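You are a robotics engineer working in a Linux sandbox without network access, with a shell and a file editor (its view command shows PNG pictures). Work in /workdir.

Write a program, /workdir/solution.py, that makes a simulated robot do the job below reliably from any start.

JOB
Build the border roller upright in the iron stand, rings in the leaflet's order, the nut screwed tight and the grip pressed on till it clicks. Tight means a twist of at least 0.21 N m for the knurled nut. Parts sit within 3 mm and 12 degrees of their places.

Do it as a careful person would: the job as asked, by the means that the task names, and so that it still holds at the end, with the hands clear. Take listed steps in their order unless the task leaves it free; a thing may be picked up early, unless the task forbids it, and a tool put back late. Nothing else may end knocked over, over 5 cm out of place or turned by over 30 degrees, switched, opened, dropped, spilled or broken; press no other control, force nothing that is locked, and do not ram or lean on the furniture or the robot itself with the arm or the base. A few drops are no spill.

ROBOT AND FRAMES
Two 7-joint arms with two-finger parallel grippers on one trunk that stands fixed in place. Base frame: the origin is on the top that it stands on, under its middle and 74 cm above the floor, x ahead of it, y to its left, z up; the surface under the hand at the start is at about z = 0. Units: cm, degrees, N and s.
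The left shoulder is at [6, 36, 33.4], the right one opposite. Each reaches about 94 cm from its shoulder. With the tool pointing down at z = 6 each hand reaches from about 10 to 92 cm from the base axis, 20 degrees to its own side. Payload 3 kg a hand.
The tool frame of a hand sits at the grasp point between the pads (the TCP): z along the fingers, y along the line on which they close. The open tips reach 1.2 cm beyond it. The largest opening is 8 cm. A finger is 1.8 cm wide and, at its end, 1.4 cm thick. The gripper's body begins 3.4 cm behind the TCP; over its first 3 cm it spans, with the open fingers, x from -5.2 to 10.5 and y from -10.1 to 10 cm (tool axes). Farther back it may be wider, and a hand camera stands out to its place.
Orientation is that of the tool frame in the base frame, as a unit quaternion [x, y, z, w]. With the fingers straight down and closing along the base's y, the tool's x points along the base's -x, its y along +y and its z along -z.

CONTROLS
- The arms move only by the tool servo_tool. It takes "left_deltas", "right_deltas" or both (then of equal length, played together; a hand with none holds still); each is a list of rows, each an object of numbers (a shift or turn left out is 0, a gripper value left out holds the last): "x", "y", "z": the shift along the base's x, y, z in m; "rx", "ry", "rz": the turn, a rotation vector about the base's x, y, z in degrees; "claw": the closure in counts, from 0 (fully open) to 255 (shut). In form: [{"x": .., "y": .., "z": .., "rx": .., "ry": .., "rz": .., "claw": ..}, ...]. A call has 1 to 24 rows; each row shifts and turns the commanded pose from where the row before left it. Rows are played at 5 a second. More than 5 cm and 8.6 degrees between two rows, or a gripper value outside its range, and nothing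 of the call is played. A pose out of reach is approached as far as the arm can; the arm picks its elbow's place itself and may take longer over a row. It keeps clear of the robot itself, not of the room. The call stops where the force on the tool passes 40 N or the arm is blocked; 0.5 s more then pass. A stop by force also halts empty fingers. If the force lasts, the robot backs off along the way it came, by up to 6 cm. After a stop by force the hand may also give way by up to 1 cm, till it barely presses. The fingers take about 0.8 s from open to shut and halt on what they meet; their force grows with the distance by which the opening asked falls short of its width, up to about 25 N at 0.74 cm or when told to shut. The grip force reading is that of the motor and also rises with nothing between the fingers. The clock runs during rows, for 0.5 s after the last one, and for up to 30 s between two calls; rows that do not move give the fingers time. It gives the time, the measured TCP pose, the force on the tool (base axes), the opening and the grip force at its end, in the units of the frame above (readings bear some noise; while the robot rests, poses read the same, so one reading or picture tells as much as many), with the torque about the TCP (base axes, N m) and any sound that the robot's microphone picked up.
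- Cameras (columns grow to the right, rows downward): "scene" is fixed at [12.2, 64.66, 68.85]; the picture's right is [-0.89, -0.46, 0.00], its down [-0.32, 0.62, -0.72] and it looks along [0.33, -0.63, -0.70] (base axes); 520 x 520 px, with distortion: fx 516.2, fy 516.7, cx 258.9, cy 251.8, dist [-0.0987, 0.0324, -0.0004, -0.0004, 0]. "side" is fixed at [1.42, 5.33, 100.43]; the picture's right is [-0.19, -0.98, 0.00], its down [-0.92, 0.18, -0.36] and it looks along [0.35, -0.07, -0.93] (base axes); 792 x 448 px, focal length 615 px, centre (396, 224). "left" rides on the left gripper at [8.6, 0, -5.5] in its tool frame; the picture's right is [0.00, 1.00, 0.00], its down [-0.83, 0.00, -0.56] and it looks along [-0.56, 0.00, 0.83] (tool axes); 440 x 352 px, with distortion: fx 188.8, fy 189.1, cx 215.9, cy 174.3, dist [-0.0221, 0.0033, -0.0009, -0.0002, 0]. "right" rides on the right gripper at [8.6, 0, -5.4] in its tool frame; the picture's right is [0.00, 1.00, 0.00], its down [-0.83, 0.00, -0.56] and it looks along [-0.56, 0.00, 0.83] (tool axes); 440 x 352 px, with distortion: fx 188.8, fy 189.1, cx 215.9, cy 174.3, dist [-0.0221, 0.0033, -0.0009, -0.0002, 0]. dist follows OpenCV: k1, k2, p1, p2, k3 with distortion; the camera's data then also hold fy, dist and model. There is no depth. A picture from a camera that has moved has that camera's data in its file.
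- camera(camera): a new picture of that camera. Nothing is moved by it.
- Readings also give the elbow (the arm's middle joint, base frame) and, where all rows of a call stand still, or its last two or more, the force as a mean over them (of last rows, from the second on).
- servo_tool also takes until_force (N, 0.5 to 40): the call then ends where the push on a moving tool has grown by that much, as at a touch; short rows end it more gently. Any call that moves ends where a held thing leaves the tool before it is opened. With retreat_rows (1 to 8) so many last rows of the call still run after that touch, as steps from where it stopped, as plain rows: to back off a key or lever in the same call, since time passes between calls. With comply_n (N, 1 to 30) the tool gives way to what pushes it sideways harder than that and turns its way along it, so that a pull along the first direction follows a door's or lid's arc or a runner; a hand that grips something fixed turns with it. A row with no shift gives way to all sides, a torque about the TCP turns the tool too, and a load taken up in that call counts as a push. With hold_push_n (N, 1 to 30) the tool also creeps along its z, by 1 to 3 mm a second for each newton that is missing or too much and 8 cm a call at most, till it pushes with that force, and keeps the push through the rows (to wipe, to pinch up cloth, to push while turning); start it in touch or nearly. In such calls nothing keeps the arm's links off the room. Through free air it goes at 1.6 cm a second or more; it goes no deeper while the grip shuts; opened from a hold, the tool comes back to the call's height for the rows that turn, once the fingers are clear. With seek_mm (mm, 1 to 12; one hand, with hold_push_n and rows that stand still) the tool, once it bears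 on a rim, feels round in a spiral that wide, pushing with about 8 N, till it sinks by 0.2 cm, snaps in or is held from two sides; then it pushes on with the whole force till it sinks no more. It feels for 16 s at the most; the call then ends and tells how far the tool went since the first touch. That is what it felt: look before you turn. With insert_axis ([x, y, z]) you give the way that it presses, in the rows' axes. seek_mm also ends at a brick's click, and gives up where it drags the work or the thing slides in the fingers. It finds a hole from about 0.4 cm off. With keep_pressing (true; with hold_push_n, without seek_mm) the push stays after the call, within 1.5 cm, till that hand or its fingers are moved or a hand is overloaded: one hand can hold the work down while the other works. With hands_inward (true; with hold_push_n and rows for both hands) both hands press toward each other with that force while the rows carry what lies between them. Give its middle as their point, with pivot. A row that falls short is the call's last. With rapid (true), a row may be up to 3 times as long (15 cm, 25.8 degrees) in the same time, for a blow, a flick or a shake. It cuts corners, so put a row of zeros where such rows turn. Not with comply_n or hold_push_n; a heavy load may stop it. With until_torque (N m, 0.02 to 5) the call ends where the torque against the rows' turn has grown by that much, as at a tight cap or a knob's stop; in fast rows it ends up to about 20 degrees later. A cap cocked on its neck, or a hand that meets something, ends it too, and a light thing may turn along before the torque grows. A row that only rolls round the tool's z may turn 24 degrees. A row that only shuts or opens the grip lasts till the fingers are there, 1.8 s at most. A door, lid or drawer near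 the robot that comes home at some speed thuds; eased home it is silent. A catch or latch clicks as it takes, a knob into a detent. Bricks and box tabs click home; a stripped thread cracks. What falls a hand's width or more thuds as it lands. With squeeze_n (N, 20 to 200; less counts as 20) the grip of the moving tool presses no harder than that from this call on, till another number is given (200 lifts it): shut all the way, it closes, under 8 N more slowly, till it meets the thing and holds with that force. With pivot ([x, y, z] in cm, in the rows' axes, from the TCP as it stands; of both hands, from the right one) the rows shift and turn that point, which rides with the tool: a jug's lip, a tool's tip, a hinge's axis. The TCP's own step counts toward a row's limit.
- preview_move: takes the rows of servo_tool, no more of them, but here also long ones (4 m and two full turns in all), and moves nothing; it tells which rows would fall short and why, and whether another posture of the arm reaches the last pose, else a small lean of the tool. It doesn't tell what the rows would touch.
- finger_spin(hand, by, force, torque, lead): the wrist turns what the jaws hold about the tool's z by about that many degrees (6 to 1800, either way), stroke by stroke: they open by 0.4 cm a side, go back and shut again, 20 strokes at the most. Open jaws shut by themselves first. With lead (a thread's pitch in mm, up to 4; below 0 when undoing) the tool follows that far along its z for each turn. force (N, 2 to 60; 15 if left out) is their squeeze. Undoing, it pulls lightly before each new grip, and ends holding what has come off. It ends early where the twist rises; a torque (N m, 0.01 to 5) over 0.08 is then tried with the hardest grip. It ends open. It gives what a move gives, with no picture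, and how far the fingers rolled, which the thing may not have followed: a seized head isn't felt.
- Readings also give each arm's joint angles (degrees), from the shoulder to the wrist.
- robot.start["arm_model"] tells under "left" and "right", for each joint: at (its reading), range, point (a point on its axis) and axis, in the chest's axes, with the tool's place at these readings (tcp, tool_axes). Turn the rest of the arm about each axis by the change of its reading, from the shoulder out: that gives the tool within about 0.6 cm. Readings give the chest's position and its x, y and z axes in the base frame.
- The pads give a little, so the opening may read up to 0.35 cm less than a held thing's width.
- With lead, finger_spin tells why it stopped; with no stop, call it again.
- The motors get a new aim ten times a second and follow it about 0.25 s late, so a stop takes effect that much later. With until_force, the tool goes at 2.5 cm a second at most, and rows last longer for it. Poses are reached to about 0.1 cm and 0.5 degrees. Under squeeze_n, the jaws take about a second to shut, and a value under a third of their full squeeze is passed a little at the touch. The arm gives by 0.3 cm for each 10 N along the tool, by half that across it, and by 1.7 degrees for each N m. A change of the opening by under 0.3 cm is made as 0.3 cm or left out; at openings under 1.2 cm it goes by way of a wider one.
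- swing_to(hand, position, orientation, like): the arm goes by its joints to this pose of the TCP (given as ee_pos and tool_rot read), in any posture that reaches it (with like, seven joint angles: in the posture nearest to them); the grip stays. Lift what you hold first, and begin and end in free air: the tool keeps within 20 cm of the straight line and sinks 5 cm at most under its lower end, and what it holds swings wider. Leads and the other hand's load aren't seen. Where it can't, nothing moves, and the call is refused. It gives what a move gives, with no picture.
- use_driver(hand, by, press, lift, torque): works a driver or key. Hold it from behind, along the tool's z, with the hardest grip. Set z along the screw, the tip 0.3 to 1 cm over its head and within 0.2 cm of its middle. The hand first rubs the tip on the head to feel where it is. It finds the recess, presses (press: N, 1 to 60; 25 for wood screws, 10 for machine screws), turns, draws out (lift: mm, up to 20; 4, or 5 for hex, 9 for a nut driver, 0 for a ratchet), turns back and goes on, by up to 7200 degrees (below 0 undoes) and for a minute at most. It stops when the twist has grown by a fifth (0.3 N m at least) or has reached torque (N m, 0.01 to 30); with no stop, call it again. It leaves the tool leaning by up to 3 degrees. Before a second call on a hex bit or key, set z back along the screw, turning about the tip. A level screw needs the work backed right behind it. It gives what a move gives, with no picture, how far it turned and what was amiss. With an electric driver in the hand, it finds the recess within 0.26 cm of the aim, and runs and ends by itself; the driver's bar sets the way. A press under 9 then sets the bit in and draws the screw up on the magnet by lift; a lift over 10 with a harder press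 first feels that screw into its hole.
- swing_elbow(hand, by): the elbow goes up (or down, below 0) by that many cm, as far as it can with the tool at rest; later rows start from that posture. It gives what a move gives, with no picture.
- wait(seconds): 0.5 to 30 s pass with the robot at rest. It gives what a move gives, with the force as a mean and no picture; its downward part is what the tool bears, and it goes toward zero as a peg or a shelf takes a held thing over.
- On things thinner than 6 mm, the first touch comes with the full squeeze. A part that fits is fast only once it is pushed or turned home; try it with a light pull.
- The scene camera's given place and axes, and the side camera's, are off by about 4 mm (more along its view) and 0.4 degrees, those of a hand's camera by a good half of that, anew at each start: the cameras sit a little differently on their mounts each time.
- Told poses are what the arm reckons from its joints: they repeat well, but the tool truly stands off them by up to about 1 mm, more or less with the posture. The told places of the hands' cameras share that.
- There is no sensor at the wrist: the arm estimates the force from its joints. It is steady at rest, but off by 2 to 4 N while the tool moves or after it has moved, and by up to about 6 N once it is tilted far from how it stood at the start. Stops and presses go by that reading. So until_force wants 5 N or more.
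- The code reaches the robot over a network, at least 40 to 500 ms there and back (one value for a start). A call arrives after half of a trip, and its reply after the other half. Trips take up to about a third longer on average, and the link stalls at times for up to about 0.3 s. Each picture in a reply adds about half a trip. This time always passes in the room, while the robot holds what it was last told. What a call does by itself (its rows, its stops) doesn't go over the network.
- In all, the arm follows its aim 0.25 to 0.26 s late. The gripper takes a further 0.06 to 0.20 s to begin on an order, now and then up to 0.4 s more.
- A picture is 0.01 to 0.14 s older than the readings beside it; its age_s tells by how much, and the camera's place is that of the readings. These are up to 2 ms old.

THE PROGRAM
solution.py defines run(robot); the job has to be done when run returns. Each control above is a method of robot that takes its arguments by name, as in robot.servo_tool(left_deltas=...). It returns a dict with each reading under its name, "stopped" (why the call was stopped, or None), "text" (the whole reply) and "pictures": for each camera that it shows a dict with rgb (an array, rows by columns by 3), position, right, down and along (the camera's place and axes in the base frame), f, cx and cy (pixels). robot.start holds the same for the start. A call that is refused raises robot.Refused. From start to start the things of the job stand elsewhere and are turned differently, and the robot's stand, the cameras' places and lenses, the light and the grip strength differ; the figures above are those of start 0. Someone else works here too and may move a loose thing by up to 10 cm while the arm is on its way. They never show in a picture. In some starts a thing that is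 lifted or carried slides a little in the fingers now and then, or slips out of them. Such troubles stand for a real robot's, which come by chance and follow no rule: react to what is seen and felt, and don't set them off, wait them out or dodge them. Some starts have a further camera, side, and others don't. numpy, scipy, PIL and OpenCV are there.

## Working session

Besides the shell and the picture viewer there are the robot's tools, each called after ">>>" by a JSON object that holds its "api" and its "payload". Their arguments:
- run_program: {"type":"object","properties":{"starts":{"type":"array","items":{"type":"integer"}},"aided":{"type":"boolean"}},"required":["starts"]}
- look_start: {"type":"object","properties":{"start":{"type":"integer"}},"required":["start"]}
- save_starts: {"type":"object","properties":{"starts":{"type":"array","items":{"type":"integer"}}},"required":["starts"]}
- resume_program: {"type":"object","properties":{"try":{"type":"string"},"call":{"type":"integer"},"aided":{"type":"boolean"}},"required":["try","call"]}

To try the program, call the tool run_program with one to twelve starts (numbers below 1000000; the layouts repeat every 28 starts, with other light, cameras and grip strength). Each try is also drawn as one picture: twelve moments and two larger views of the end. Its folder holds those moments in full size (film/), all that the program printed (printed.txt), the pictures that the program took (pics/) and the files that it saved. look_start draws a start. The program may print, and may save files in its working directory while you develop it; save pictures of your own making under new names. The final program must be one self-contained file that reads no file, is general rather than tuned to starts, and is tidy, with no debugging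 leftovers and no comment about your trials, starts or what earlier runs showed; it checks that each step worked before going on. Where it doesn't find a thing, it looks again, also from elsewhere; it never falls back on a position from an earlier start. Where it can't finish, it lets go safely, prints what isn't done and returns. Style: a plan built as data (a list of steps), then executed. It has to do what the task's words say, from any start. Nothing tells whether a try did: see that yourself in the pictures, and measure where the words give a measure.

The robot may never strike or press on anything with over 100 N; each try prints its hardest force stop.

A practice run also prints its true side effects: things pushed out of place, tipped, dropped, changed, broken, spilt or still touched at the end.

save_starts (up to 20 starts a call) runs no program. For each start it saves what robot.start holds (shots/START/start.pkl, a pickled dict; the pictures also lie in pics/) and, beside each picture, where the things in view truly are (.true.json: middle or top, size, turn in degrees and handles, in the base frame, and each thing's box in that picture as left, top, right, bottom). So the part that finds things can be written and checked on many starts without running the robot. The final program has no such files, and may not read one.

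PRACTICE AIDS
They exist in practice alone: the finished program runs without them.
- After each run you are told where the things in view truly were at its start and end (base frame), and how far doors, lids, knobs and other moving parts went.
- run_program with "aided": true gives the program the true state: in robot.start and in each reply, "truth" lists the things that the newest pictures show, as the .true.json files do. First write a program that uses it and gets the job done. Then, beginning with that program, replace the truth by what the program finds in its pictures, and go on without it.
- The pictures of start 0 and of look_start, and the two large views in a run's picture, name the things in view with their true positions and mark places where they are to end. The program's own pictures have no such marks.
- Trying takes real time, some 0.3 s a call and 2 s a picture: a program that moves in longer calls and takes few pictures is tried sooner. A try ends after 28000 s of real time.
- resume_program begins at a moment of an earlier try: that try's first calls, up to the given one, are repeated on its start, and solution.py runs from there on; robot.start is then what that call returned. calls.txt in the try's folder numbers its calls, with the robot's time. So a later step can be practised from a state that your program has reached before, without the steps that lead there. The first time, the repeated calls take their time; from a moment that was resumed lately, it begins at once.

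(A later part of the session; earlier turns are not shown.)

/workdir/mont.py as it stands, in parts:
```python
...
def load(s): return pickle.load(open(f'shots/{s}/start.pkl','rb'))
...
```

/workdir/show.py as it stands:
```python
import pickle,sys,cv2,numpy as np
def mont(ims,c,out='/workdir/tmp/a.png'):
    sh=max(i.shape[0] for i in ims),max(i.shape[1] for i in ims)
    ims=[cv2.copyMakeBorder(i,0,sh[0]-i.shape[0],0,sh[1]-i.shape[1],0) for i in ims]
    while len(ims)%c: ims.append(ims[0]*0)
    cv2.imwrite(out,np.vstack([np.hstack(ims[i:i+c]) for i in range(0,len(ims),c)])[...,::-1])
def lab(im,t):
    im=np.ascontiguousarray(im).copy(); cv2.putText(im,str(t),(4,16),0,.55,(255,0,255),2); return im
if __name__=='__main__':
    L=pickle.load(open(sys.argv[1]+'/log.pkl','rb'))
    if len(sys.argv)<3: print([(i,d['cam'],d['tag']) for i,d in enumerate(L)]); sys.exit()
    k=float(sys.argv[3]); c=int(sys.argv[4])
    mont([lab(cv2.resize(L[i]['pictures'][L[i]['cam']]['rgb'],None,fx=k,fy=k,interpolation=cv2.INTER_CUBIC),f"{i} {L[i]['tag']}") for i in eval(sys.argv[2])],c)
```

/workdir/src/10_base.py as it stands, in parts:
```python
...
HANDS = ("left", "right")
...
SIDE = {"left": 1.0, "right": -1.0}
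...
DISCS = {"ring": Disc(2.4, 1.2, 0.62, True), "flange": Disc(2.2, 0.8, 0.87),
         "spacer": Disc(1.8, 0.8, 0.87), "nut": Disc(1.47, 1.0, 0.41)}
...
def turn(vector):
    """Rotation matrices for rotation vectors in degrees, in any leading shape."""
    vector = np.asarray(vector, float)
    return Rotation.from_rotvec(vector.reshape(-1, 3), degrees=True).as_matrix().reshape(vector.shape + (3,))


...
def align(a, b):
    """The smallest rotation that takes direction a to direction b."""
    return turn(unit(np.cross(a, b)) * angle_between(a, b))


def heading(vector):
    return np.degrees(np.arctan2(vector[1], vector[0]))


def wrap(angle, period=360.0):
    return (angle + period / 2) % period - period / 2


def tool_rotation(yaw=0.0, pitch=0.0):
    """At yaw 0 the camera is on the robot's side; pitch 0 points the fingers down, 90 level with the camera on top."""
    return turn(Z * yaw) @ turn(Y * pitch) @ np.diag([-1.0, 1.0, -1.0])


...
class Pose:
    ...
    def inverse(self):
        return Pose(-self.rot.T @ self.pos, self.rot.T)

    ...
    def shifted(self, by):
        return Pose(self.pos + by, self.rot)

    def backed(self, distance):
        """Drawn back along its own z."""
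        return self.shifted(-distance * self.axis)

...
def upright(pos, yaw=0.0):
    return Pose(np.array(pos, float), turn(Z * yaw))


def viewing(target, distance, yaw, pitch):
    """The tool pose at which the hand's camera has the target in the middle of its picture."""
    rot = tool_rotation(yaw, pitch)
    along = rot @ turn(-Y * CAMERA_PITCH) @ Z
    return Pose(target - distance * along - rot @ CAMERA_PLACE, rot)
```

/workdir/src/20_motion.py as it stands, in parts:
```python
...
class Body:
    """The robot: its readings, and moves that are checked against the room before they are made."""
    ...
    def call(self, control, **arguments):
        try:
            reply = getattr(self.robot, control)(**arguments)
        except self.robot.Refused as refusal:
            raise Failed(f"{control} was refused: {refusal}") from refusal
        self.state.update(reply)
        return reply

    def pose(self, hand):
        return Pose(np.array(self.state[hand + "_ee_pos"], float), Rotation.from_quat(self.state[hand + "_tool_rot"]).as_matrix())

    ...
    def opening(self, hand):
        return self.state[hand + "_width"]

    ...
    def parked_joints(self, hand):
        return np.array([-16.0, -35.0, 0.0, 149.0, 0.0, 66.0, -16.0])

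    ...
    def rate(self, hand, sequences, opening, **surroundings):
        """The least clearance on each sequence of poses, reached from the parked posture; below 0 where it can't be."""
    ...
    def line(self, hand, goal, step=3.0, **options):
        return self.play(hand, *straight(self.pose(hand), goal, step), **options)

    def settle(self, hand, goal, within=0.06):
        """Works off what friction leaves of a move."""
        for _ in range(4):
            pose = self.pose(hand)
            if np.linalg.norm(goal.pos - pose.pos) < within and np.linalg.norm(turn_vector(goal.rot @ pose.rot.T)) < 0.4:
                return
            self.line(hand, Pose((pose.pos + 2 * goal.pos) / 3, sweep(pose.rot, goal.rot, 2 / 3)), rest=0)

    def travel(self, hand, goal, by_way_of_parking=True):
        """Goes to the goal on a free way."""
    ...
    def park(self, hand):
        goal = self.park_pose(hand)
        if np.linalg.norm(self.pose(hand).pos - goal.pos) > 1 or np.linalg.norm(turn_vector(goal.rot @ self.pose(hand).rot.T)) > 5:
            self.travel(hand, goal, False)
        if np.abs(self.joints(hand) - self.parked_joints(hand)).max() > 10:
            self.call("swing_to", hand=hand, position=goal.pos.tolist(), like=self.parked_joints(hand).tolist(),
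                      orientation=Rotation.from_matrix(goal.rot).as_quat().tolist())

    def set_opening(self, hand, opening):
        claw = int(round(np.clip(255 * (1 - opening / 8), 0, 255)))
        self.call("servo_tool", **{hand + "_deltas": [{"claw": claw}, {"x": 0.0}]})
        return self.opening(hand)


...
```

```bash
cd /workdir; cat > src/dev_rec.py <<'E'


import pickle as _pickle, time as _time
class _Rec:
    def __init__(s,robot):
        s._r=robot; s.start=robot.start; s.Refused=robot.Refused; s.log=[]; s.state=dict(robot.start); s.tag=''; s.n=0; s.calls=[]
    def __getattr__(s,name):
        f=getattr(s._r,name)
        def g(**k):
            r=f(**k); s.n+=1; s.state.update(r)
            s.calls.append((s.n,name,k,{a:b for a,b in r.items() if a not in('pictures','truth')}))
            if name=='camera': s.log.append({**s.state,'cam':k['camera'],'tag':s.tag,'call':s.n})
            heard=[l for l in r['text'].split('\n') if l.startswith('heard')]
            if heard or r.get('stopped'): print('   [%d]'%s.n,name,heard,(r.get('stopped') or '')[:150])
            return r
        return g
_run=run
def run(robot):
    rec=_Rec(robot); t=_time.process_time()
    try: _run(rec)
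    finally:
        _pickle.dump(rec.log,open('log.pkl','wb')); _pickle.dump(rec.calls,open('calls.pkl','wb')); _pickle.dump(robot.start,open('start.pkl','wb'))
        print('cpu %.0f'%(_time.process_time()-t))
E
sed -i 's/\[-16.0, -35.0, 0.0, 149.0, 0.0, 66.0, -16.0\]/[-16.2, -36.2, 0.0, 148.7, 0.0, 67.5, -16.2]/' src/20_motion.py
cat > e4.py <<'E'
np.set_printoptions(precision=2,suppress=True,linewidth=200)
KIND={'metal flange':'flange','wooden spacer':'spacer','knurled nut':'nut'}
def setup(robot):
    b=Body(robot); T=robot.start['truth']; g={t['name']:t for t in T}
    lf=g['border roller leaflet']; b.room.leaflet=upright([lf['centre'][0]-9.5,lf['centre'][1],0],lf['yaw'])
    b.room.board=np.array(g['roller spindle']['centre'][:2])-[10.5,25]
    return b,T,g
def pic(b,c,tag):
    b.robot.tag=tag; return b.call('camera',camera=c)
def tru(b,*names): return [(t['name'],t['centre'],t['yaw'],t['tilt']) for t in b.state['truth'] if t['name'] in names]
def run(robot):
    b,T,g=setup(robot)
    for h in HANDS: b.line(h,Pose(b.pose(h).pos*[1,1,0]+[0,0,37],b.pose(h).rot))
    for h in HANDS: b.park(h)
    for h in HANDS:
        for tgt in ([42,30*SIDE[h],0],[40,5*SIDE[h],0],[24,15*SIDE[h],0]):
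            b.travel(h,viewing(np.array(tgt,float),38,0,34.3)); pic(b,h,'survey')
        S=np.array(g['iron stand']['centre'])+[0,0,1.9]
        for y,p,d in ((-60,20,16),(0,0,15),(60,20,16),(20,34,24)):
            b.travel(h,viewing(S,d,y-40*SIDE[h],p)); pic(b,h,'stand')
        b.park(h)
    sx,sy,_=g['iron stand']['centre']; syaw=g['iron stand']['yaw']
    P=[t for t in T if t['name'] not in('iron stand','border roller leaflet','roller spindle')]
    tower=[(sx,sy,7,1.6),(sx,sy,3.4,4.4)]
    b.room.things=lambda: tower+[(*u['centre'][:2],max(u['size'])/2,u['foot_top_z'][1]) for u in P]
    sp=np.array(g['roller spindle']['centre']); G=Pose(sp+[0,.5,0],tool_rotation(90))
    b.set_opening('left',4); b.travel('left',G.backed(10)); pic(b,'left','spindle'); b.line('left',G); b.settle('left',G); b.set_opening('left',0); pic(b,'left','spindle held')
    b.line('left',G.backed(18)); b.load['left']=np.array([(x,0,0,1.4) for x in(-9,-6,-3,4,7,10)])
    U=Pose(np.array([sx,sy,16.]),tool_rotation(90+wrap(syaw,90),90)); b.travel('left',U); b.settle('left',U.shifted(-1.2*Z)); pic(b,'left','spindle held')
    b.line('left',U.shifted(-5*Z),step=.4,until_force=8); print(b.pose('left').pos)
    b.set_opening('left',4); b.load['left']=np.zeros((0,4)); b.line('left',b.pose('left').backed(8)); tower+=[(sx,sy,1.5,9.2),(sx,sy,.9,22.6)]
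    top=9.2; last='left'
    for name,pw in (('metal flange',0),('bar ring',35),('wooden spacer',35),('dot ring',18),('wooden spacer',18),('leaf ring',0),('wooden spacer',-18),('diamond ring',-18),('wooden spacer',0),('cross ring',0),('metal flange',35),('knurled nut',0)):
        t=[u for u in P if u['name']==name][0]; P.remove(t); d=DISCS[KIND.get(name,'ring')]
        D=upright([*t['centre'][:2],t['centre'][2]-d.thickness/2],t['yaw'])
        if t['tilt']: D=Pose(D.pos,turn(-Y*t['tilt'])@D.rot)
        best=[]
        for h in HANDS:
            c=[(y,p) for y in range(-180,180,15) for p in(0,-18,18,35)]; seq=[]
            for y,p in c:
                z=.15+1.2*np.cos(np.radians(p))+.9*abs(np.sin(np.radians(p)))
                G=Pose(D.pos+z*D.axis,align(Z,D.axis)@tool_rotation(y,p)); seq.append([G.backed(7),G.backed(3),G])
            sc=b.rate(h,seq,2*d.radius+1.6)
            best+=[(min(v,2)+(k[1]==pw)-abs(wrap(k[0]+30*SIDE[h]))/300-np.linalg.norm(D.pos-b.arms[h].shoulder)/100-50*abs(s[2].rot[2,1]),v,h,k,s[2]) for v,k,s in zip(sc,c,seq)]
        _,v,h,k,G=max(best,key=lambda e:e[0]); print(name,h,k,'%.1f'%v)
        if h!=last: b.park(last)
        last=h
        b.set_opening(h,2*d.radius+1.6); b.travel(h,G.backed(7)); pic(b,h,'hover '+name); b.line(h,G.backed(1)); b.settle(h,G.backed(1)); b.line(h,G,step=.5); b.settle(h,G)
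        H=b.pose(h).inverse()@D
        w=b.set_opening(h,0); pic(b,h,'gripped '+name); b.line(h,b.pose(h).shifted(1.5*Z)); b.line(h,G.backed(7).shifted(1.5*Z)); 
        H=Pose(H.pos*[1,0,1],H.rot)
        opts=[upright([sx,sy,18.2],syaw+90*i)@H.inverse() for i in range(4)]
        sc=b.rate(h,[[o.shifted(11*Z),o] for o in opts],5,things=[])
        O=opts[int(np.argmax([min(v,3)-abs(wrap(heading(-o.rot[:,0]*1-o.axis*0)+35*SIDE[h]))/100 for v,o in zip(sc,opts)]))]
        b.travel(h,O.shifted(11*Z)); pic(b,h,'above '+name)
        if name=='knurled nut': b.settle(h,O.shifted(5*Z)); pic(b,h,'near nut'); print(h,O.pos,'calls',robot.n); return
        b.line(h,O.shifted(5*Z)); b.settle(h,O.shifted(5*Z)); pic(b,h,'near '+name)
        zz=max(0,top+.15-18.2)
        st=b.line(h,O.shifted(zz*Z),step=.5,until_force=6); print('   w',w,'short',b.pose(h).pos-O.shifted(zz*Z).pos,b.state[h+'_force'],tru(b,name,'roller spindle'))
        b.set_opening(h,2*d.radius+1.2); b.line(h,O.shifted(11*Z)); pic(b,h,'after '+name); top+=d.thickness; print('   ',top-d.thickness/2,tru(b,name))
        tower.append((sx,sy,d.radius,top))
E
cat src/10_base.py src/20_motion.py e4.py src/dev_rec.py > solution.py
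```

```text
(no output)
```

>>> {"api": "run_program", "payload": {"starts": [0], "aided": true}}

```text
start 0: the program ran to its end; ended at 457 s after 325 calls; force stops 0; side effects: roller nut is still touched; picture: runs/009_start0/film.png
truly, at the start (base frame, cm): iron stand middle [37.0, -2.0, 2.5], turned -90.0 degrees; roller spindle middle [47.5, 23.0, 2.2], turned -97.0 degrees; metal flange middle [37.2, 16.1, 1.0], turned -170.0 degrees; bar ring middle [46.9, -6.4, 1.2], turned 97.0 degrees; wooden spacer middle [24.2, 30.6, 1.0], turned -148.0 degrees; dot ring middle [17.6, 12.8, 0.6], turned 71.0 degrees; wooden spacer middle [50.3, 5.4, 1.0], turned -49.0 degrees; leaf ring middle [21.4, -11.9, 1.1], turned 56.0 degrees; wooden spacer middle [36.5, -32.7, 1.0], turned -91.0 degrees; diamond ring middle [33.4, 28.5, 1.2], turned -77.0 degrees; wooden spacer middle [37.4, -23.9, 1.0], turned 81.0 degrees; cross ring middle [46.3, -36.3, 1.2], turned 79.0 degrees; metal flange middle [28.9, -32.2, 1.0], turned -122.0 degrees; knurled nut middle [37.0, -18.4, 1.1], turned -1.0 degrees; wooden grip middle [35.1, -40.6, 1.9], turned 129.0 degrees; border roller leaflet middle [64.2, -2.0, 13.3], turned -90.0 degrees
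truly, at the end (base frame, cm): iron stand middle [37.0, -2.0, 2.5], turned -90.0 degrees; roller spindle middle [37.0, -2.0, 12.1], turned -90.0 degrees; metal flange middle [36.9, -2.0, 9.6], turned -178.0 degrees; bar ring middle [37.0, -2.0, 10.6], turned 91.0 degrees; wooden spacer middle [37.0, -2.0, 11.6], turned -177.0 degrees; dot ring middle [37.0, -2.0, 12.6], turned 90.0 degrees; wooden spacer middle [37.0, -2.0, 13.6], turned 91.0 degrees; leaf ring middle [37.0, -2.0, 14.5], turned -180.0 degrees; wooden spacer middle [37.0, -2.0, 15.5], turned -89.0 degrees; diamond ring middle [37.0, -2.0, 16.5], turned 1.0 degrees; wooden spacer middle [37.0, -2.0, 17.5], turned 90.0 degrees; cross ring middle [36.9, -2.0, 18.5], turned 91.0 degrees; metal flange middle [36.9, -2.0, 19.5], turned -90.0 degrees; knurled nut middle [37.0, -2.0, 23.7], turned 0.0 degrees; wooden grip middle [35.1, -40.6, 1.9], turned 129.0 degrees; border roller board middle [37.0, -2.0, 0.8], turned -90.0 degrees
11] [1.7, -0.4, -0.8] [('roller spindle', [37.0, -1.9, 12.1], -90.0, 0), ('leaf ring', [36.9, -1.9, 19.9], 180.0, 0)]
    14.6 [('leaf ring', [37.0, -2.0, 14.6], -180.0, 0)]
wooden spacer right (120, -18) 2.2
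   w 3.5 short [ 0.04  0.02 -0.05] [-0.1, -0.4, 2.0] [('roller spindle', [37.0, -2.0, 12.1], -90.0, 0), ('wooden spacer', [37.0, -2.0, 11.6], -177.0, 0), ('wooden spacer', [37.0, -2.0, 13.6], 91.0, 0), ('wooden spacer', [37.0, -2.0, 18.5], -89.0, 1), ('wooden spacer', [37.4, -23.9, 1.0], 81.0, 0)]
    15.6 [('wooden spacer', [37.0, -2.0, 11.6], -177.0, 0), ('wooden spacer', [37.0, -2.0, 13.6], 91.0, 0), ('wooden spacer', [37.0, -2.0, 15.6], -89.0, 0), ('wooden spacer', [37.4, -23.9, 1.0], 81.0, 0)]
diamond ring right (30, -18) 3.6
   [227] servo_tool [] stopped in row 10 (right hand): the force on the tool changed by as much as was asked; the commanded pose now lies on the row's line, as far along as 
   w 4.53 short [0.07 0.06 1.1 ] [0.3, -0.2, 1.7] [('roller spindle', [37.0, -2.0, 12.1], -90.0, 0), ('diamond ring', [37.0, -1.9, 19.9], 0.0, 0)]
    16.599999999999998 [('diamond ring', [37.0, -2.0, 16.5], 1.0, 0)]
wooden spacer right (45, 0) 2.8
   w 3.47 short [0.   0.03 0.05] [-1.1, -0.9, 0.4] [('roller spindle', [37.0, -2.0, 12.1], -90.0, 0), ('wooden spacer', [37.0, -2.0, 11.6], -177.0, 0), ('wooden spacer', [37.0, -2.0, 13.6], 91.0, 0), ('wooden spacer', [37.0, -2.0, 15.5], -89.0, 0), ('wooden spacer', [37.0, -2.0, 18.7], 90.0, 0)]
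    17.6 [('wooden spacer', [37.0, -2.0, 11.6], -177.0, 0), ('wooden spacer', [37.0, -2.0, 13.6], 91.0, 0), ('wooden spacer', [37.0, -2.0, 15.5], -89.0, 0), ('wooden spacer', [37.0, -2.0, 17.5], 90.0, 0)]
cross ring right (30, 0) 2.8
   [276] servo_tool [] stopped in row 10 (right hand): the force on the tool changed by as much as was asked; the commanded pose now lies on the row's line, as far along as 
   w 4.56 short [0.02 0.01 1.08] [0.2, -1.5, 0.2] [('roller spindle', [37.0, -2.0, 12.1], -90.0, 0), ('cross ring', [37.0, -2.0, 19.9], 91.0, 0)]
    18.599999999999998 [('cross ring', [36.9, -2.0, 18.5], 91.0, 0)]
metal flange right (45, 35) 2.2
   w 4.28 short [-0.04 -0.01 -0.01] [-0.6, -1.3, 0.0] [('roller spindle', [37.0, -2.0, 12.1], -90.0, 0), ('metal flange', [36.9, -2.0, 9.6], -178.0, 0), ('metal flange', [36.9, -2.0, 19.7], -90.0, 0)]
    19.6 [('metal flange', [36.9, -2.0, 9.6], -178.0, 0), ('metal flange', [36.9, -2.0, 19.5], -90.0, 0)]
knurled nut right (30, 0) 4.6
right [37.02 -2.   19.59] calls 325
cpu 9
```

```bash
cd /workdir; grep -v "^    [0-9]" runs/009_start0/printed.txt | sed -E "s/\('wooden spacer[^)]*\),? ?//g; s/the force on the tool changed.*//" | head -24 | cut -c1-200; python3 - <<'E'
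import pickle,cv2
from show import *
L=pickle.load(open('runs/009_start0/log.pkl','rb'))
print([(i,d['tag']) for i,d in enumerate(L) if i<24])
idx=[i for i,d in enumerate(L) if d['tag'].startswith('above')]
mont([lab(L[i]['pictures'][L[i]['cam']]['rgb'][40:330,50:390],f"{i} {L[i]['tag']}") for i in idx],4)
E
```

```text
   [49] servo_tool [] stopped in row 11 (left hand): 
[37.02 -2.06 11.56]
metal flange left (-30, 0) 5.4
   w 4.28 short [0.05 0.06 0.01] [2.4, -2.2, -0.1] [('roller spindle', [37.0, -2.0, 12.1], -90.0, 0), ('metal flange', [37.0, -1.9, 18.6], 180.0, 0), ('metal flange', [28.9, -32.2, 1.0], -122.0, 0)]
bar ring right (15, 35) 2.3
   [96] servo_tool [] stopped in row 10 (right hand): 
   w 4.53 short [ 0.08 -0.02  1.17] [1.6, -0.7, 1.0] [('roller spindle', [37.0, -2.0, 12.1], -89.0, 0), ('bar ring', [37.1, -2.0, 19.9], 91.0, 0)]
wooden spacer left (-45, 35) 2.4
   w 3.5 short [ 0.02 -0.   -0.01] [-0.6, -0.2, 0.6] [('roller spindle', [37.0, -2.0, 12.1], -89.0, 0), ]
dot ring left (-30, 18) 2.5
   [142] servo_tool [] stopped in row 11 (left hand): 
   w 4.53 short [ 0.01 -0.02  1.1 ] [1.0, -1.7, 0.8] [('roller spindle', [37.0, -2.0, 12.1], -89.0, 0), ('dot ring', [37.0, -2.0, 19.9], 91.0, 0)]
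wooden spacer left (-135, 18) 2.0
   w 3.47 short [-0.02 -0.04 -0.06] [0.1, -0.6, 1.2] [('roller spindle', [37.0, -2.0, 12.1], -89.0, 0), ]
leaf ring left (-180, 0) 5.4
   [183] servo_tool [] stopped in row 10 (left hand): 
   w 4.53 short [ 0.03 -0.04  1.11] [1.7, -0.4, -0.8] [('roller spindle', [37.0, -1.9, 12.1], -90.0, 0), ('leaf ring', [36.9, -1.9, 19.9], 180.0, 0)]
wooden spacer right (120, -18) 2.2
   w 3.5 short [ 0.04  0.02 -0.05] [-0.1, -0.4, 2.0] [('roller spindle', [37.0, -2.0, 12.1], -90.0, 0), ]
diamond ring right (30, -18) 3.6
   [227] servo_tool [] stopped in row 10 (right hand): 
   w 4.53 short [0.07 0.06 1.1 ] [0.3, -0.2, 1.7] [('roller spindle', [37.0, -2.0, 12.1], -90.0, 0), ('diamond ring', [37.0, -1.9, 19.9], 0.0, 0)]
wooden spacer right (45, 0) 2.8
   w 3.47 short [0.   0.03 0.05] [-1.1, -0.9, 0.4] [('roller spindle', [37.0, -2.0, 12.1], -90.0, 0), ]
[(0, 'survey'), (1, 'survey'), (2, 'survey'), (3, 'stand'), (4, 'stand'), (5, 'stand'), (6, 'stand'), (7, 'survey'), (8, 'survey'), (9, 'survey'), (10, 'stand'), (11, 'stand'), (12, 'stand'), (13, 'stand'), (14, 'spindle'), (15, 'spindle held'), (16, 'spindle held'), (17, 'hover metal flange'), (18, 'gripped metal flange'), (19, 'above metal flange'), (20, 'near metal flange'), (21, 'after metal flange'), (22, 'hover bar ring'), (23, 'gripped bar ring')]
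```

View /workdir/tmp/a.png

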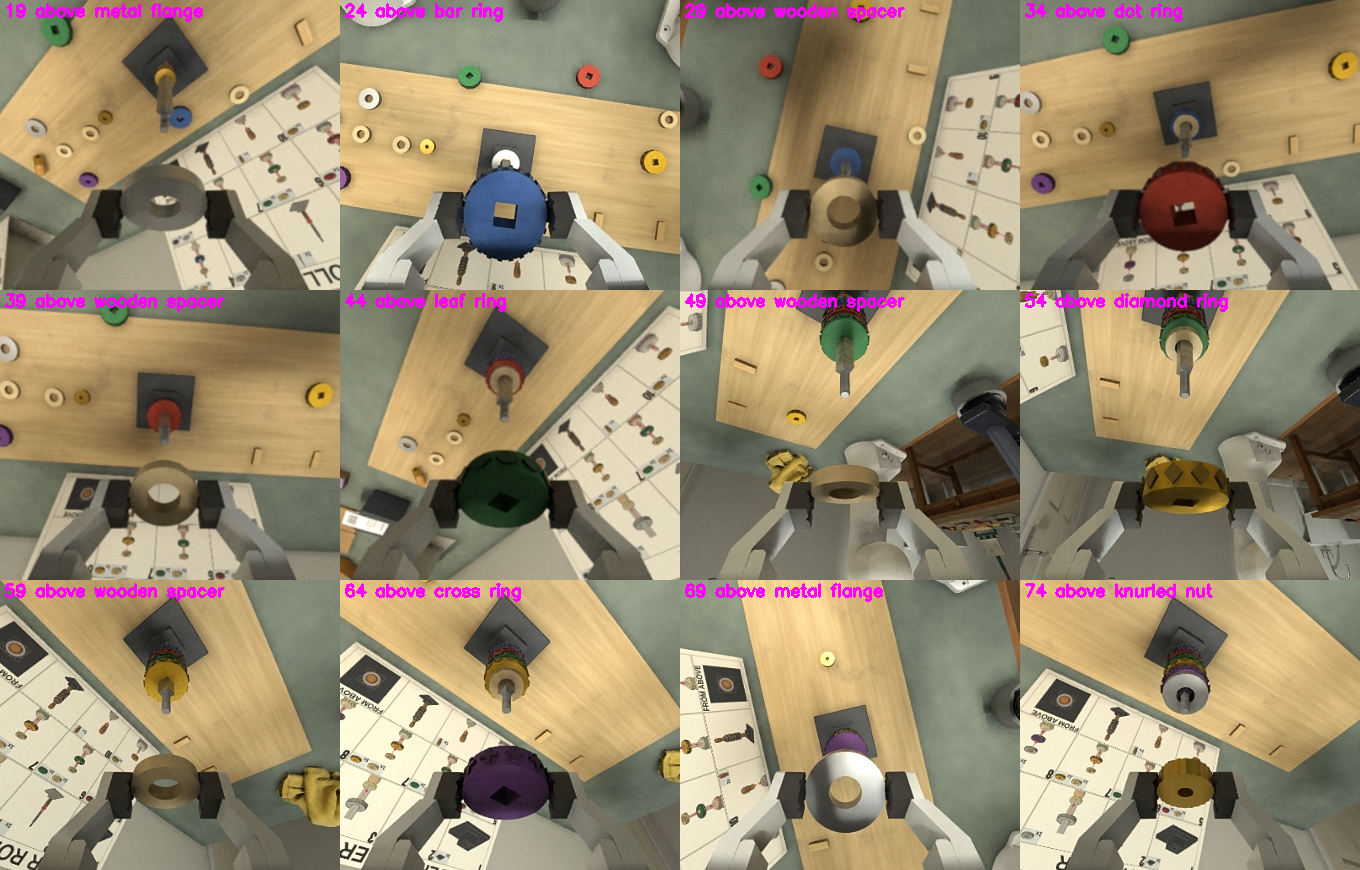

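```bash
cd /workdir; cat > e5.py <<'E'
np.set_printoptions(precision=2,suppress=True,linewidth=200)
def pic(b,c,tag):
    b.robot.tag=tag; return b.call('camera',camera=c)
def tru(b,*names): return [(t['name'],t['centre'],t['yaw'],t['tilt']) for t in b.state['truth'] if t['name'] in names]
def short(r): return ' | '.join(l for l in r['text'].split('\n') if not l.startswith(('left','chest','right_elbow','right_joint')))
def run(robot):
    robot.start['arm_model']=_pickle.load(open('/workdir/runs/009_start0/start.pkl','rb'))['arm_model']
    robot.start.update(robot.wait(seconds=.5))
    b=Body(robot); h='right'; N=('knurled nut','iron stand','roller spindle')
    P=b.pose(h); b.line(h,P.shifted(-3.2*Z),step=.3,until_force=5); print(b.pose(h).pos,tru(b,*N)); pic(b,h,'touch')
    r=b.call('servo_tool',right_deltas=[{'x':0.}]*3,hold_push_n=5); print(short(r),tru(b,*N))
    for i in range(4):
        r=b.call('finger_spin',hand=h,by=720,force=15,torque=.3,lead=1.5); print(short(r),tru(b,*N)); pic(b,h,'spin')
E
cat src/10_base.py src/20_motion.py e5.py src/dev_rec.py > solution.py
```

```text
(no output)
```

>>> {"api": "resume_program", "payload": {"try": "runs/009_start0", "call": 325, "aided": true}}

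```text
start 0: the program ran to its end; ended at 678 s after 12 calls; force stops 0; side effects: none; picture: runs/010_start0/film.png
truly, at the start (base frame, cm): iron stand middle [37.0, -2.0, 2.5], turned -90.0 degrees; roller spindle middle [47.5, 23.0, 2.2], turned -97.0 degrees; metal flange middle [37.2, 16.1, 1.0], turned -170.0 degrees; bar ring middle [46.9, -6.4, 1.2], turned 97.0 degrees; wooden spacer middle [24.2, 30.6, 1.0], turned -148.0 degrees; dot ring middle [17.6, 12.8, 0.6], turned 71.0 degrees; wooden spacer middle [50.3, 5.4, 1.0], turned -49.0 degrees; leaf ring middle [21.4, -11.9, 1.1], turned 56.0 degrees; wooden spacer middle [36.5, -32.7, 1.0], turned -91.0 degrees; diamond ring middle [33.4, 28.5, 1.2], turned -77.0 degrees; wooden spacer middle [37.4, -23.9, 1.0], turned 81.0 degrees; cross ring middle [46.3, -36.3, 1.2], turned 79.0 degrees; metal flange middle [28.9, -32.2, 1.0], turned -122.0 degrees; knurled nut middle [37.0, -18.4, 1.1], turned -1.0 degrees; wooden grip middle [35.1, -40.6, 1.9], turned 129.0 degrees; border roller leaflet middle [64.2, -2.0, 13.3], turned -90.0 degrees
truly, at the end (base frame, cm): iron stand middle [37.0, -2.0, 2.5], turned -90.0 degrees; roller spindle middle [37.0, -2.0, 12.1], turned -93.0 degrees; metal flange middle [36.9, -2.0, 9.6], turned 179.0 degrees; bar ring middle [37.0, -2.0, 10.6], turned 88.0 degrees; wooden spacer middle [37.0, -2.0, 11.6], turned 180.0 degrees; dot ring middle [37.0, -2.0, 12.6], turned 86.0 degrees; wooden spacer middle [37.0, -2.0, 13.6], turned 88.0 degrees; leaf ring middle [37.0, -2.0, 14.6], turned 177.0 degrees; wooden spacer middle [37.0, -2.0, 15.6], turned -92.0 degrees; diamond ring middle [37.0, -2.0, 16.6], turned -2.0 degrees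; wooden spacer middle [37.0, -2.0, 17.6], turned 87.0 degrees; cross ring middle [37.0, -2.0, 18.6], turned 87.0 degrees; metal flange middle [37.0, -2.0, 19.6], turned -93.0 degrees; knurled nut middle [37.0, -2.0, 20.5], turned -39.0 degrees; wooden grip middle [35.1, -40.6, 1.9], turned 129.0 degrees; border roller board middle [37.0, -2.0, 0.8], turned -90.0 degrees
 (right hand): the force on the tool changed by as much as was asked; the commanded pose now lies on the row's line, as far along as 
[37.01 -1.99 22.12] [('iron stand', [37.0, -2.0, 2.5], -90.0, 0), ('roller spindle', [37.0, -2.0, 12.1], -90.0, 0), ('knurled nut', [37.0, -2.0, 21.2], 0.0, 0)]
clock: 462.9 | right_ee_pos: [37.04, -1.95, 22.12] | right_tool_rot: [-0.266, 0.964, 0.001, -0.001] | right_force: [-0.1, -1.8, 4.6] | right_mean force: [-0.01, -1.68, 3.86] | right_moment: [0.01, 0.14, 0.13] | right_width: 2.91 | right_finger_force: 24.9 | right joints allow a turn about the tool's z of: [100.0, -220.0] [('iron stand', [37.0, -2.0, 2.5], -90.0, 0), ('roller spindle', [37.0, -2.0, 12.1], -90.0, 0), ('knurled nut', [37.1, -1.9, 21.2], 0.0, 0)]
clock: 513.5 | right_ee_pos: [37.03, -1.98, 21.88] | right_tool_rot: [-0.264, 0.965, -0.002, 0.002] | right_force: [0.5, -0.3, 0.1] | right_mean force: [0.43, -0.41, 0.11] | right_moment: [0.03, -0.05, 0.14] | right_width: 4.53 | right_finger_force: 0.1 | fingers rolled: 720.0 | strokes: 5 [('iron stand', [37.0, -2.0, 2.5], -90.0, 0), ('roller spindle', [37.0, -2.0, 12.1], -92.0, 0), ('knurled nut', [37.0, -2.0, 21.0], 1.0, 0)]
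clock: 565.1 | right_ee_pos: [37.0, -1.95, 21.59] | right_tool_rot: [-0.265, 0.964, -0.002, -0.006] | right_force: [-0.4, -1.1, 1.5] | right_mean force: [-0.48, -1.02, 1.51] | right_moment: [-0.02, -0.12, 0.03] | right_width: 4.53 | right_finger_force: 0.1 | fingers rolled: 720.0 | strokes: 5 [('iron stand', [37.0, -2.0, 2.5], -90.0, 0), ('roller spindle', [37.0, -2.0, 12.1], -92.0, 0), ('knurled nut', [37.0, -2.0, 20.7], 1.0, 0)]
clock: 616.8 | right_ee_pos: [37.07, -1.93, 21.31] | right_tool_rot: [-0.263, 0.965, 0.003, -0.007] | right_force: [-0.4, -0.8, 0.6] | right_mean force: [-0.53, -0.86, 0.64] | right_moment: [-0.07, -0.09, 0.07] | right_width: 4.53 | right_finger_force: 0.1 | fingers rolled: 720.0 | strokes: 5 [('iron stand', [37.0, -2.0, 2.5], -90.0, 0), ('roller spindle', [37.0, -2.0, 12.1], -92.0, 0), ('knurled nut', [37.0, -2.0, 20.5], 1.0, 0)]
clock: 678.0 | right_ee_pos: [37.04, -2.01, 21.23] | right_tool_rot: [-0.265, 0.964, 0.005, -0.006] | right_force: [-0.4, -1.3, 0.4] | right_mean force: [-0.32, -1.3, 0.49] | right_moment: [0.15, -0.1, 0.1] | right_width: 4.56 | right_finger_force: 0.0 | fingers rolled: 720.0 | strokes: 5 [('iron stand', [37.0, -2.0, 2.5], -90.0, 0), ('roller spindle', [37.0, -2.0, 12.1], -93.0, 0), ('knurled nut', [37.0, -2.0, 20.5], -39.0, 0)]
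cpu 0
```

```bash
cd /workdir; tail -4 runs/010_start0/calls.txt; python3 - <<'E'
import pickle
c=pickle.load(open('runs/010_start0/calls.pkl','rb')); print([k for k in c[-2][3] if not k.startswith(('left','right','chest'))]); print(c[-2][3]['text'][-200:])
E
cat > e6.py <<'E'
np.set_printoptions(precision=2,suppress=True,linewidth=200)
def pic(b,c,tag):
    b.robot.tag=tag; return b.call('camera',camera=c)
def tru(b,*names): return [(t['centre'][2],t['yaw']) for t in b.state['truth'] if t['name'] in names]
def short(r): return ' | '.join(l for l in r['text'].split('\n') if not l.startswith(('left','chest','right_elbow','right_joint','right_tool')))
def run(robot):
    robot.start['arm_model']=_pickle.load(open('/workdir/runs/009_start0/start.pkl','rb'))['arm_model']
    robot.start.update(robot.wait(seconds=.5))
    b=Body(robot); h='right'; N=('knurled nut','iron stand','roller spindle')
    def rep(t): print(t,'yaw %.1f'%b.pose(h).yaw,b.state['right_moment'],b.state['right_finger_force'],b.opening(h),tru(b,*N))
    rep('start')
    for i in range(3):
        b.call('servo_tool',right_deltas=[{'rz':-2.}]*3); rep('free cw')
    for i in range(2):
        b.call('servo_tool',right_deltas=[{'rz':8.}]*3); rep('free ccw')
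    b.call('servo_tool',right_deltas=[{'rz':-2.}]*2); rep('free cw')
    b.call('servo_tool',right_deltas=[{'claw':255},{'x':0.}],squeeze_n=200); rep('shut')
    for i in range(16):
        b.call('servo_tool',right_deltas=[{'rz':-2.}]*3); rep('turn')
E
cat src/10_base.py src/20_motion.py e6.py src/dev_rec.py > solution.py
```

```text
334 616.8 s finger_spin
335 616.9 s camera
336 678.0 s finger_spin
337 678.1 s camera
['stopped', 'text', 'clock', 'fingers rolled', 'strokes']
4.6, 23.4, 143.1, 4.0, 41.5, 13.8]
right_elbow: [9.19, -30.99, 65.5]
chest position: [0.01, 0.02, 33.4]
chest axes: [[1.0, 0.0, 0.0], [0.0, 1.0, 0.0], [0.0, 0.0, 1.0]]
fingers rolled: 720.0
strokes: 5
```

>>> {"api": "resume_program", "payload": {"try": "runs/010_start0", "call": 335, "aided": true}}

```text
start 0: the program ran to its end; ended at 648 s after 24 calls; force stops 0; side effects: roller nut is still touched; picture: runs/011_start0/film.png
truly, at the start (base frame, cm): iron stand middle [37.0, -2.0, 2.5], turned -90.0 degrees; roller spindle middle [47.5, 23.0, 2.2], turned -97.0 degrees; metal flange middle [37.2, 16.1, 1.0], turned -170.0 degrees; bar ring middle [46.9, -6.4, 1.2], turned 97.0 degrees; wooden spacer middle [24.2, 30.6, 1.0], turned -148.0 degrees; dot ring middle [17.6, 12.8, 0.6], turned 71.0 degrees; wooden spacer middle [50.3, 5.4, 1.0], turned -49.0 degrees; leaf ring middle [21.4, -11.9, 1.1], turned 56.0 degrees; wooden spacer middle [36.5, -32.7, 1.0], turned -91.0 degrees; diamond ring middle [33.4, 28.5, 1.2], turned -77.0 degrees; wooden spacer middle [37.4, -23.9, 1.0], turned 81.0 degrees; cross ring middle [46.3, -36.3, 1.2], turned 79.0 degrees; metal flange middle [28.9, -32.2, 1.0], turned -122.0 degrees; knurled nut middle [37.0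, -18.4, 1.1], turned -1.0 degrees; wooden grip middle [35.1, -40.6, 1.9], turned 129.0 degrees; border roller leaflet middle [64.2, -2.0, 13.3], turned -90.0 degrees
truly, at the end (base frame, cm): iron stand middle [37.0, -2.0, 2.5], turned -90.0 degrees; roller spindle middle [37.0, -1.9, 12.1], turned -93.0 degrees; metal flange middle [37.0, -1.9, 9.6], turned 179.0 degrees; bar ring middle [37.0, -2.0, 10.6], turned 88.0 degrees; wooden spacer middle [37.0, -1.9, 11.6], turned 180.0 degrees; dot ring middle [37.0, -1.9, 12.6], turned 86.0 degrees; wooden spacer middle [37.0, -1.9, 13.6], turned 88.0 degrees; leaf ring middle [37.0, -1.9, 14.6], turned 177.0 degrees; wooden spacer middle [37.0, -1.9, 15.6], turned -92.0 degrees; diamond ring middle [37.0, -1.9, 16.6], turned -2.0 degrees; wooden spacer middle [37.0, -1.9, 17.6], turned 87.0 degrees; cross ring middle [37.0, -1.9, 18.6], turned 87.0 degrees; metal flange middle [37.0, -1.9, 19.6], turned -94.0 degrees; knurled nut middle [37.1, -1.9, 20.5], turned -10.0 degrees; wooden grip middle [35.1, -40.6, 1.9], turned 129.0 degrees; border roller board middle [37.0, -2.0, 0.8], turned -90.0 degrees
start yaw -149.5 [-0.06, -0.09, 0.07] 0.1 4.53 [(2.5, -90.0), (12.1, -92.0), (20.5, 1.0)]
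free cw yaw -155.5 [0.01, -0.16, 0.07] 0.0 4.53 [(2.5, -90.0), (12.1, -92.0), (20.5, 1.0)]
free cw yaw -161.4 [-0.02, -0.23, 0.16] 0.0 4.53 [(2.5, -90.0), (12.1, -92.0), (20.5, 1.0)]
free cw yaw -167.4 [0.18, -0.04, 0.07] 0.1 4.53 [(2.5, -90.0), (12.1, -92.0), (20.5, 1.0)]
free ccw yaw -143.5 [-0.13, -0.1, 0.11] 0.1 4.53 [(2.5, -90.0), (12.1, -92.0), (20.5, 1.0)]
free ccw yaw -119.5 [-0.13, 0.01, 0.17] 0.1 4.53 [(2.5, -90.0), (12.1, -92.0), (20.5, 1.0)]
free cw yaw -123.4 [-0.09, -0.19, 0.18] 0.1 4.53 [(2.5, -90.0), (12.1, -92.0), (20.5, 1.0)]
shut yaw -123.4 [-0.08, -0.19, 0.17] 25.1 2.91 [(2.5, -90.0), (12.1, -92.0), (20.5, 2.0)]
turn yaw -128.9 [-0.11, -0.17, 0.39] 25.1 2.91 [(2.5, -90.0), (12.1, -93.0), (20.5, -4.0)]
turn yaw -135.3 [0.08, -0.07, 0.33] 24.9 2.91 [(2.5, -90.0), (12.1, -93.0), (20.5, -5.0)]
turn yaw -141.2 [-0.04, -0.07, 0.42] 25.2 2.91 [(2.5, -90.0), (12.1, -93.0), (20.5, -5.0)]
turn yaw -147.1 [-0.03, 0.03, 0.32] 24.8 2.88 [(2.5, -90.0), (12.1, -93.0), (20.5, -6.0)]
turn yaw -153.1 [-0.16, -0.02, 0.32] 25.4 2.91 [(2.5, -90.0), (12.1, -93.0), (20.5, -6.0)]
turn yaw -158.9 [-0.09, -0.07, 0.36] 25.6 2.94 [(2.5, -90.0), (12.1, -93.0), (20.5, -7.0)]
turn yaw -165.2 [-0.12, -0.16, 0.3] 24.8 2.94 [(2.5, -90.0), (12.1, -93.0), (20.5, -8.0)]
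turn yaw -171.3 [-0.17, 0.02, 0.13] 25.4 2.94 [(2.5, -90.0), (12.1, -93.0), (20.5, -8.0)]
turn yaw -176.9 [0.02, -0.06, 0.27] 25.0 2.91 [(2.5, -90.0), (12.1, -93.0), (20.5, -8.0)]
turn yaw 176.8 [-0.17, -0.19, 0.2] 24.8 2.88 [(2.5, -90.0), (12.1, -93.0), (20.5, -9.0)]
turn yaw 170.7 [-0.13, -0.08, 0.22] 25.3 2.91 [(2.5, -90.0), (12.1, -93.0), (20.5, -9.0)]
turn yaw 164.8 [-0.15, -0.11, 0.38] 25.1 2.88 [(2.5, -90.0), (12.1, -93.0), (20.5, -10.0)]
turn yaw 158.9 [-0.12, -0.12, 0.42] 25.3 2.91 [(2.5, -90.0), (12.1, -93.0), (20.5, -10.0)]
turn yaw 153.3 [0.03, -0.12, 0.47] 25.6 2.94 [(2.5, -90.0), (12.1, -93.0), (20.5, -10.0)]
turn yaw 146.9 [-0.14, -0.22, 0.37] 24.8 2.94 [(2.5, -90.0), (12.1, -93.0), (20.5, -10.0)]
turn yaw 140.7 [-0.08, -0.1, 0.32] 24.7 2.94 [(2.5, -90.0), (12.1, -93.0), (20.5, -10.0)]
cpu 0
```

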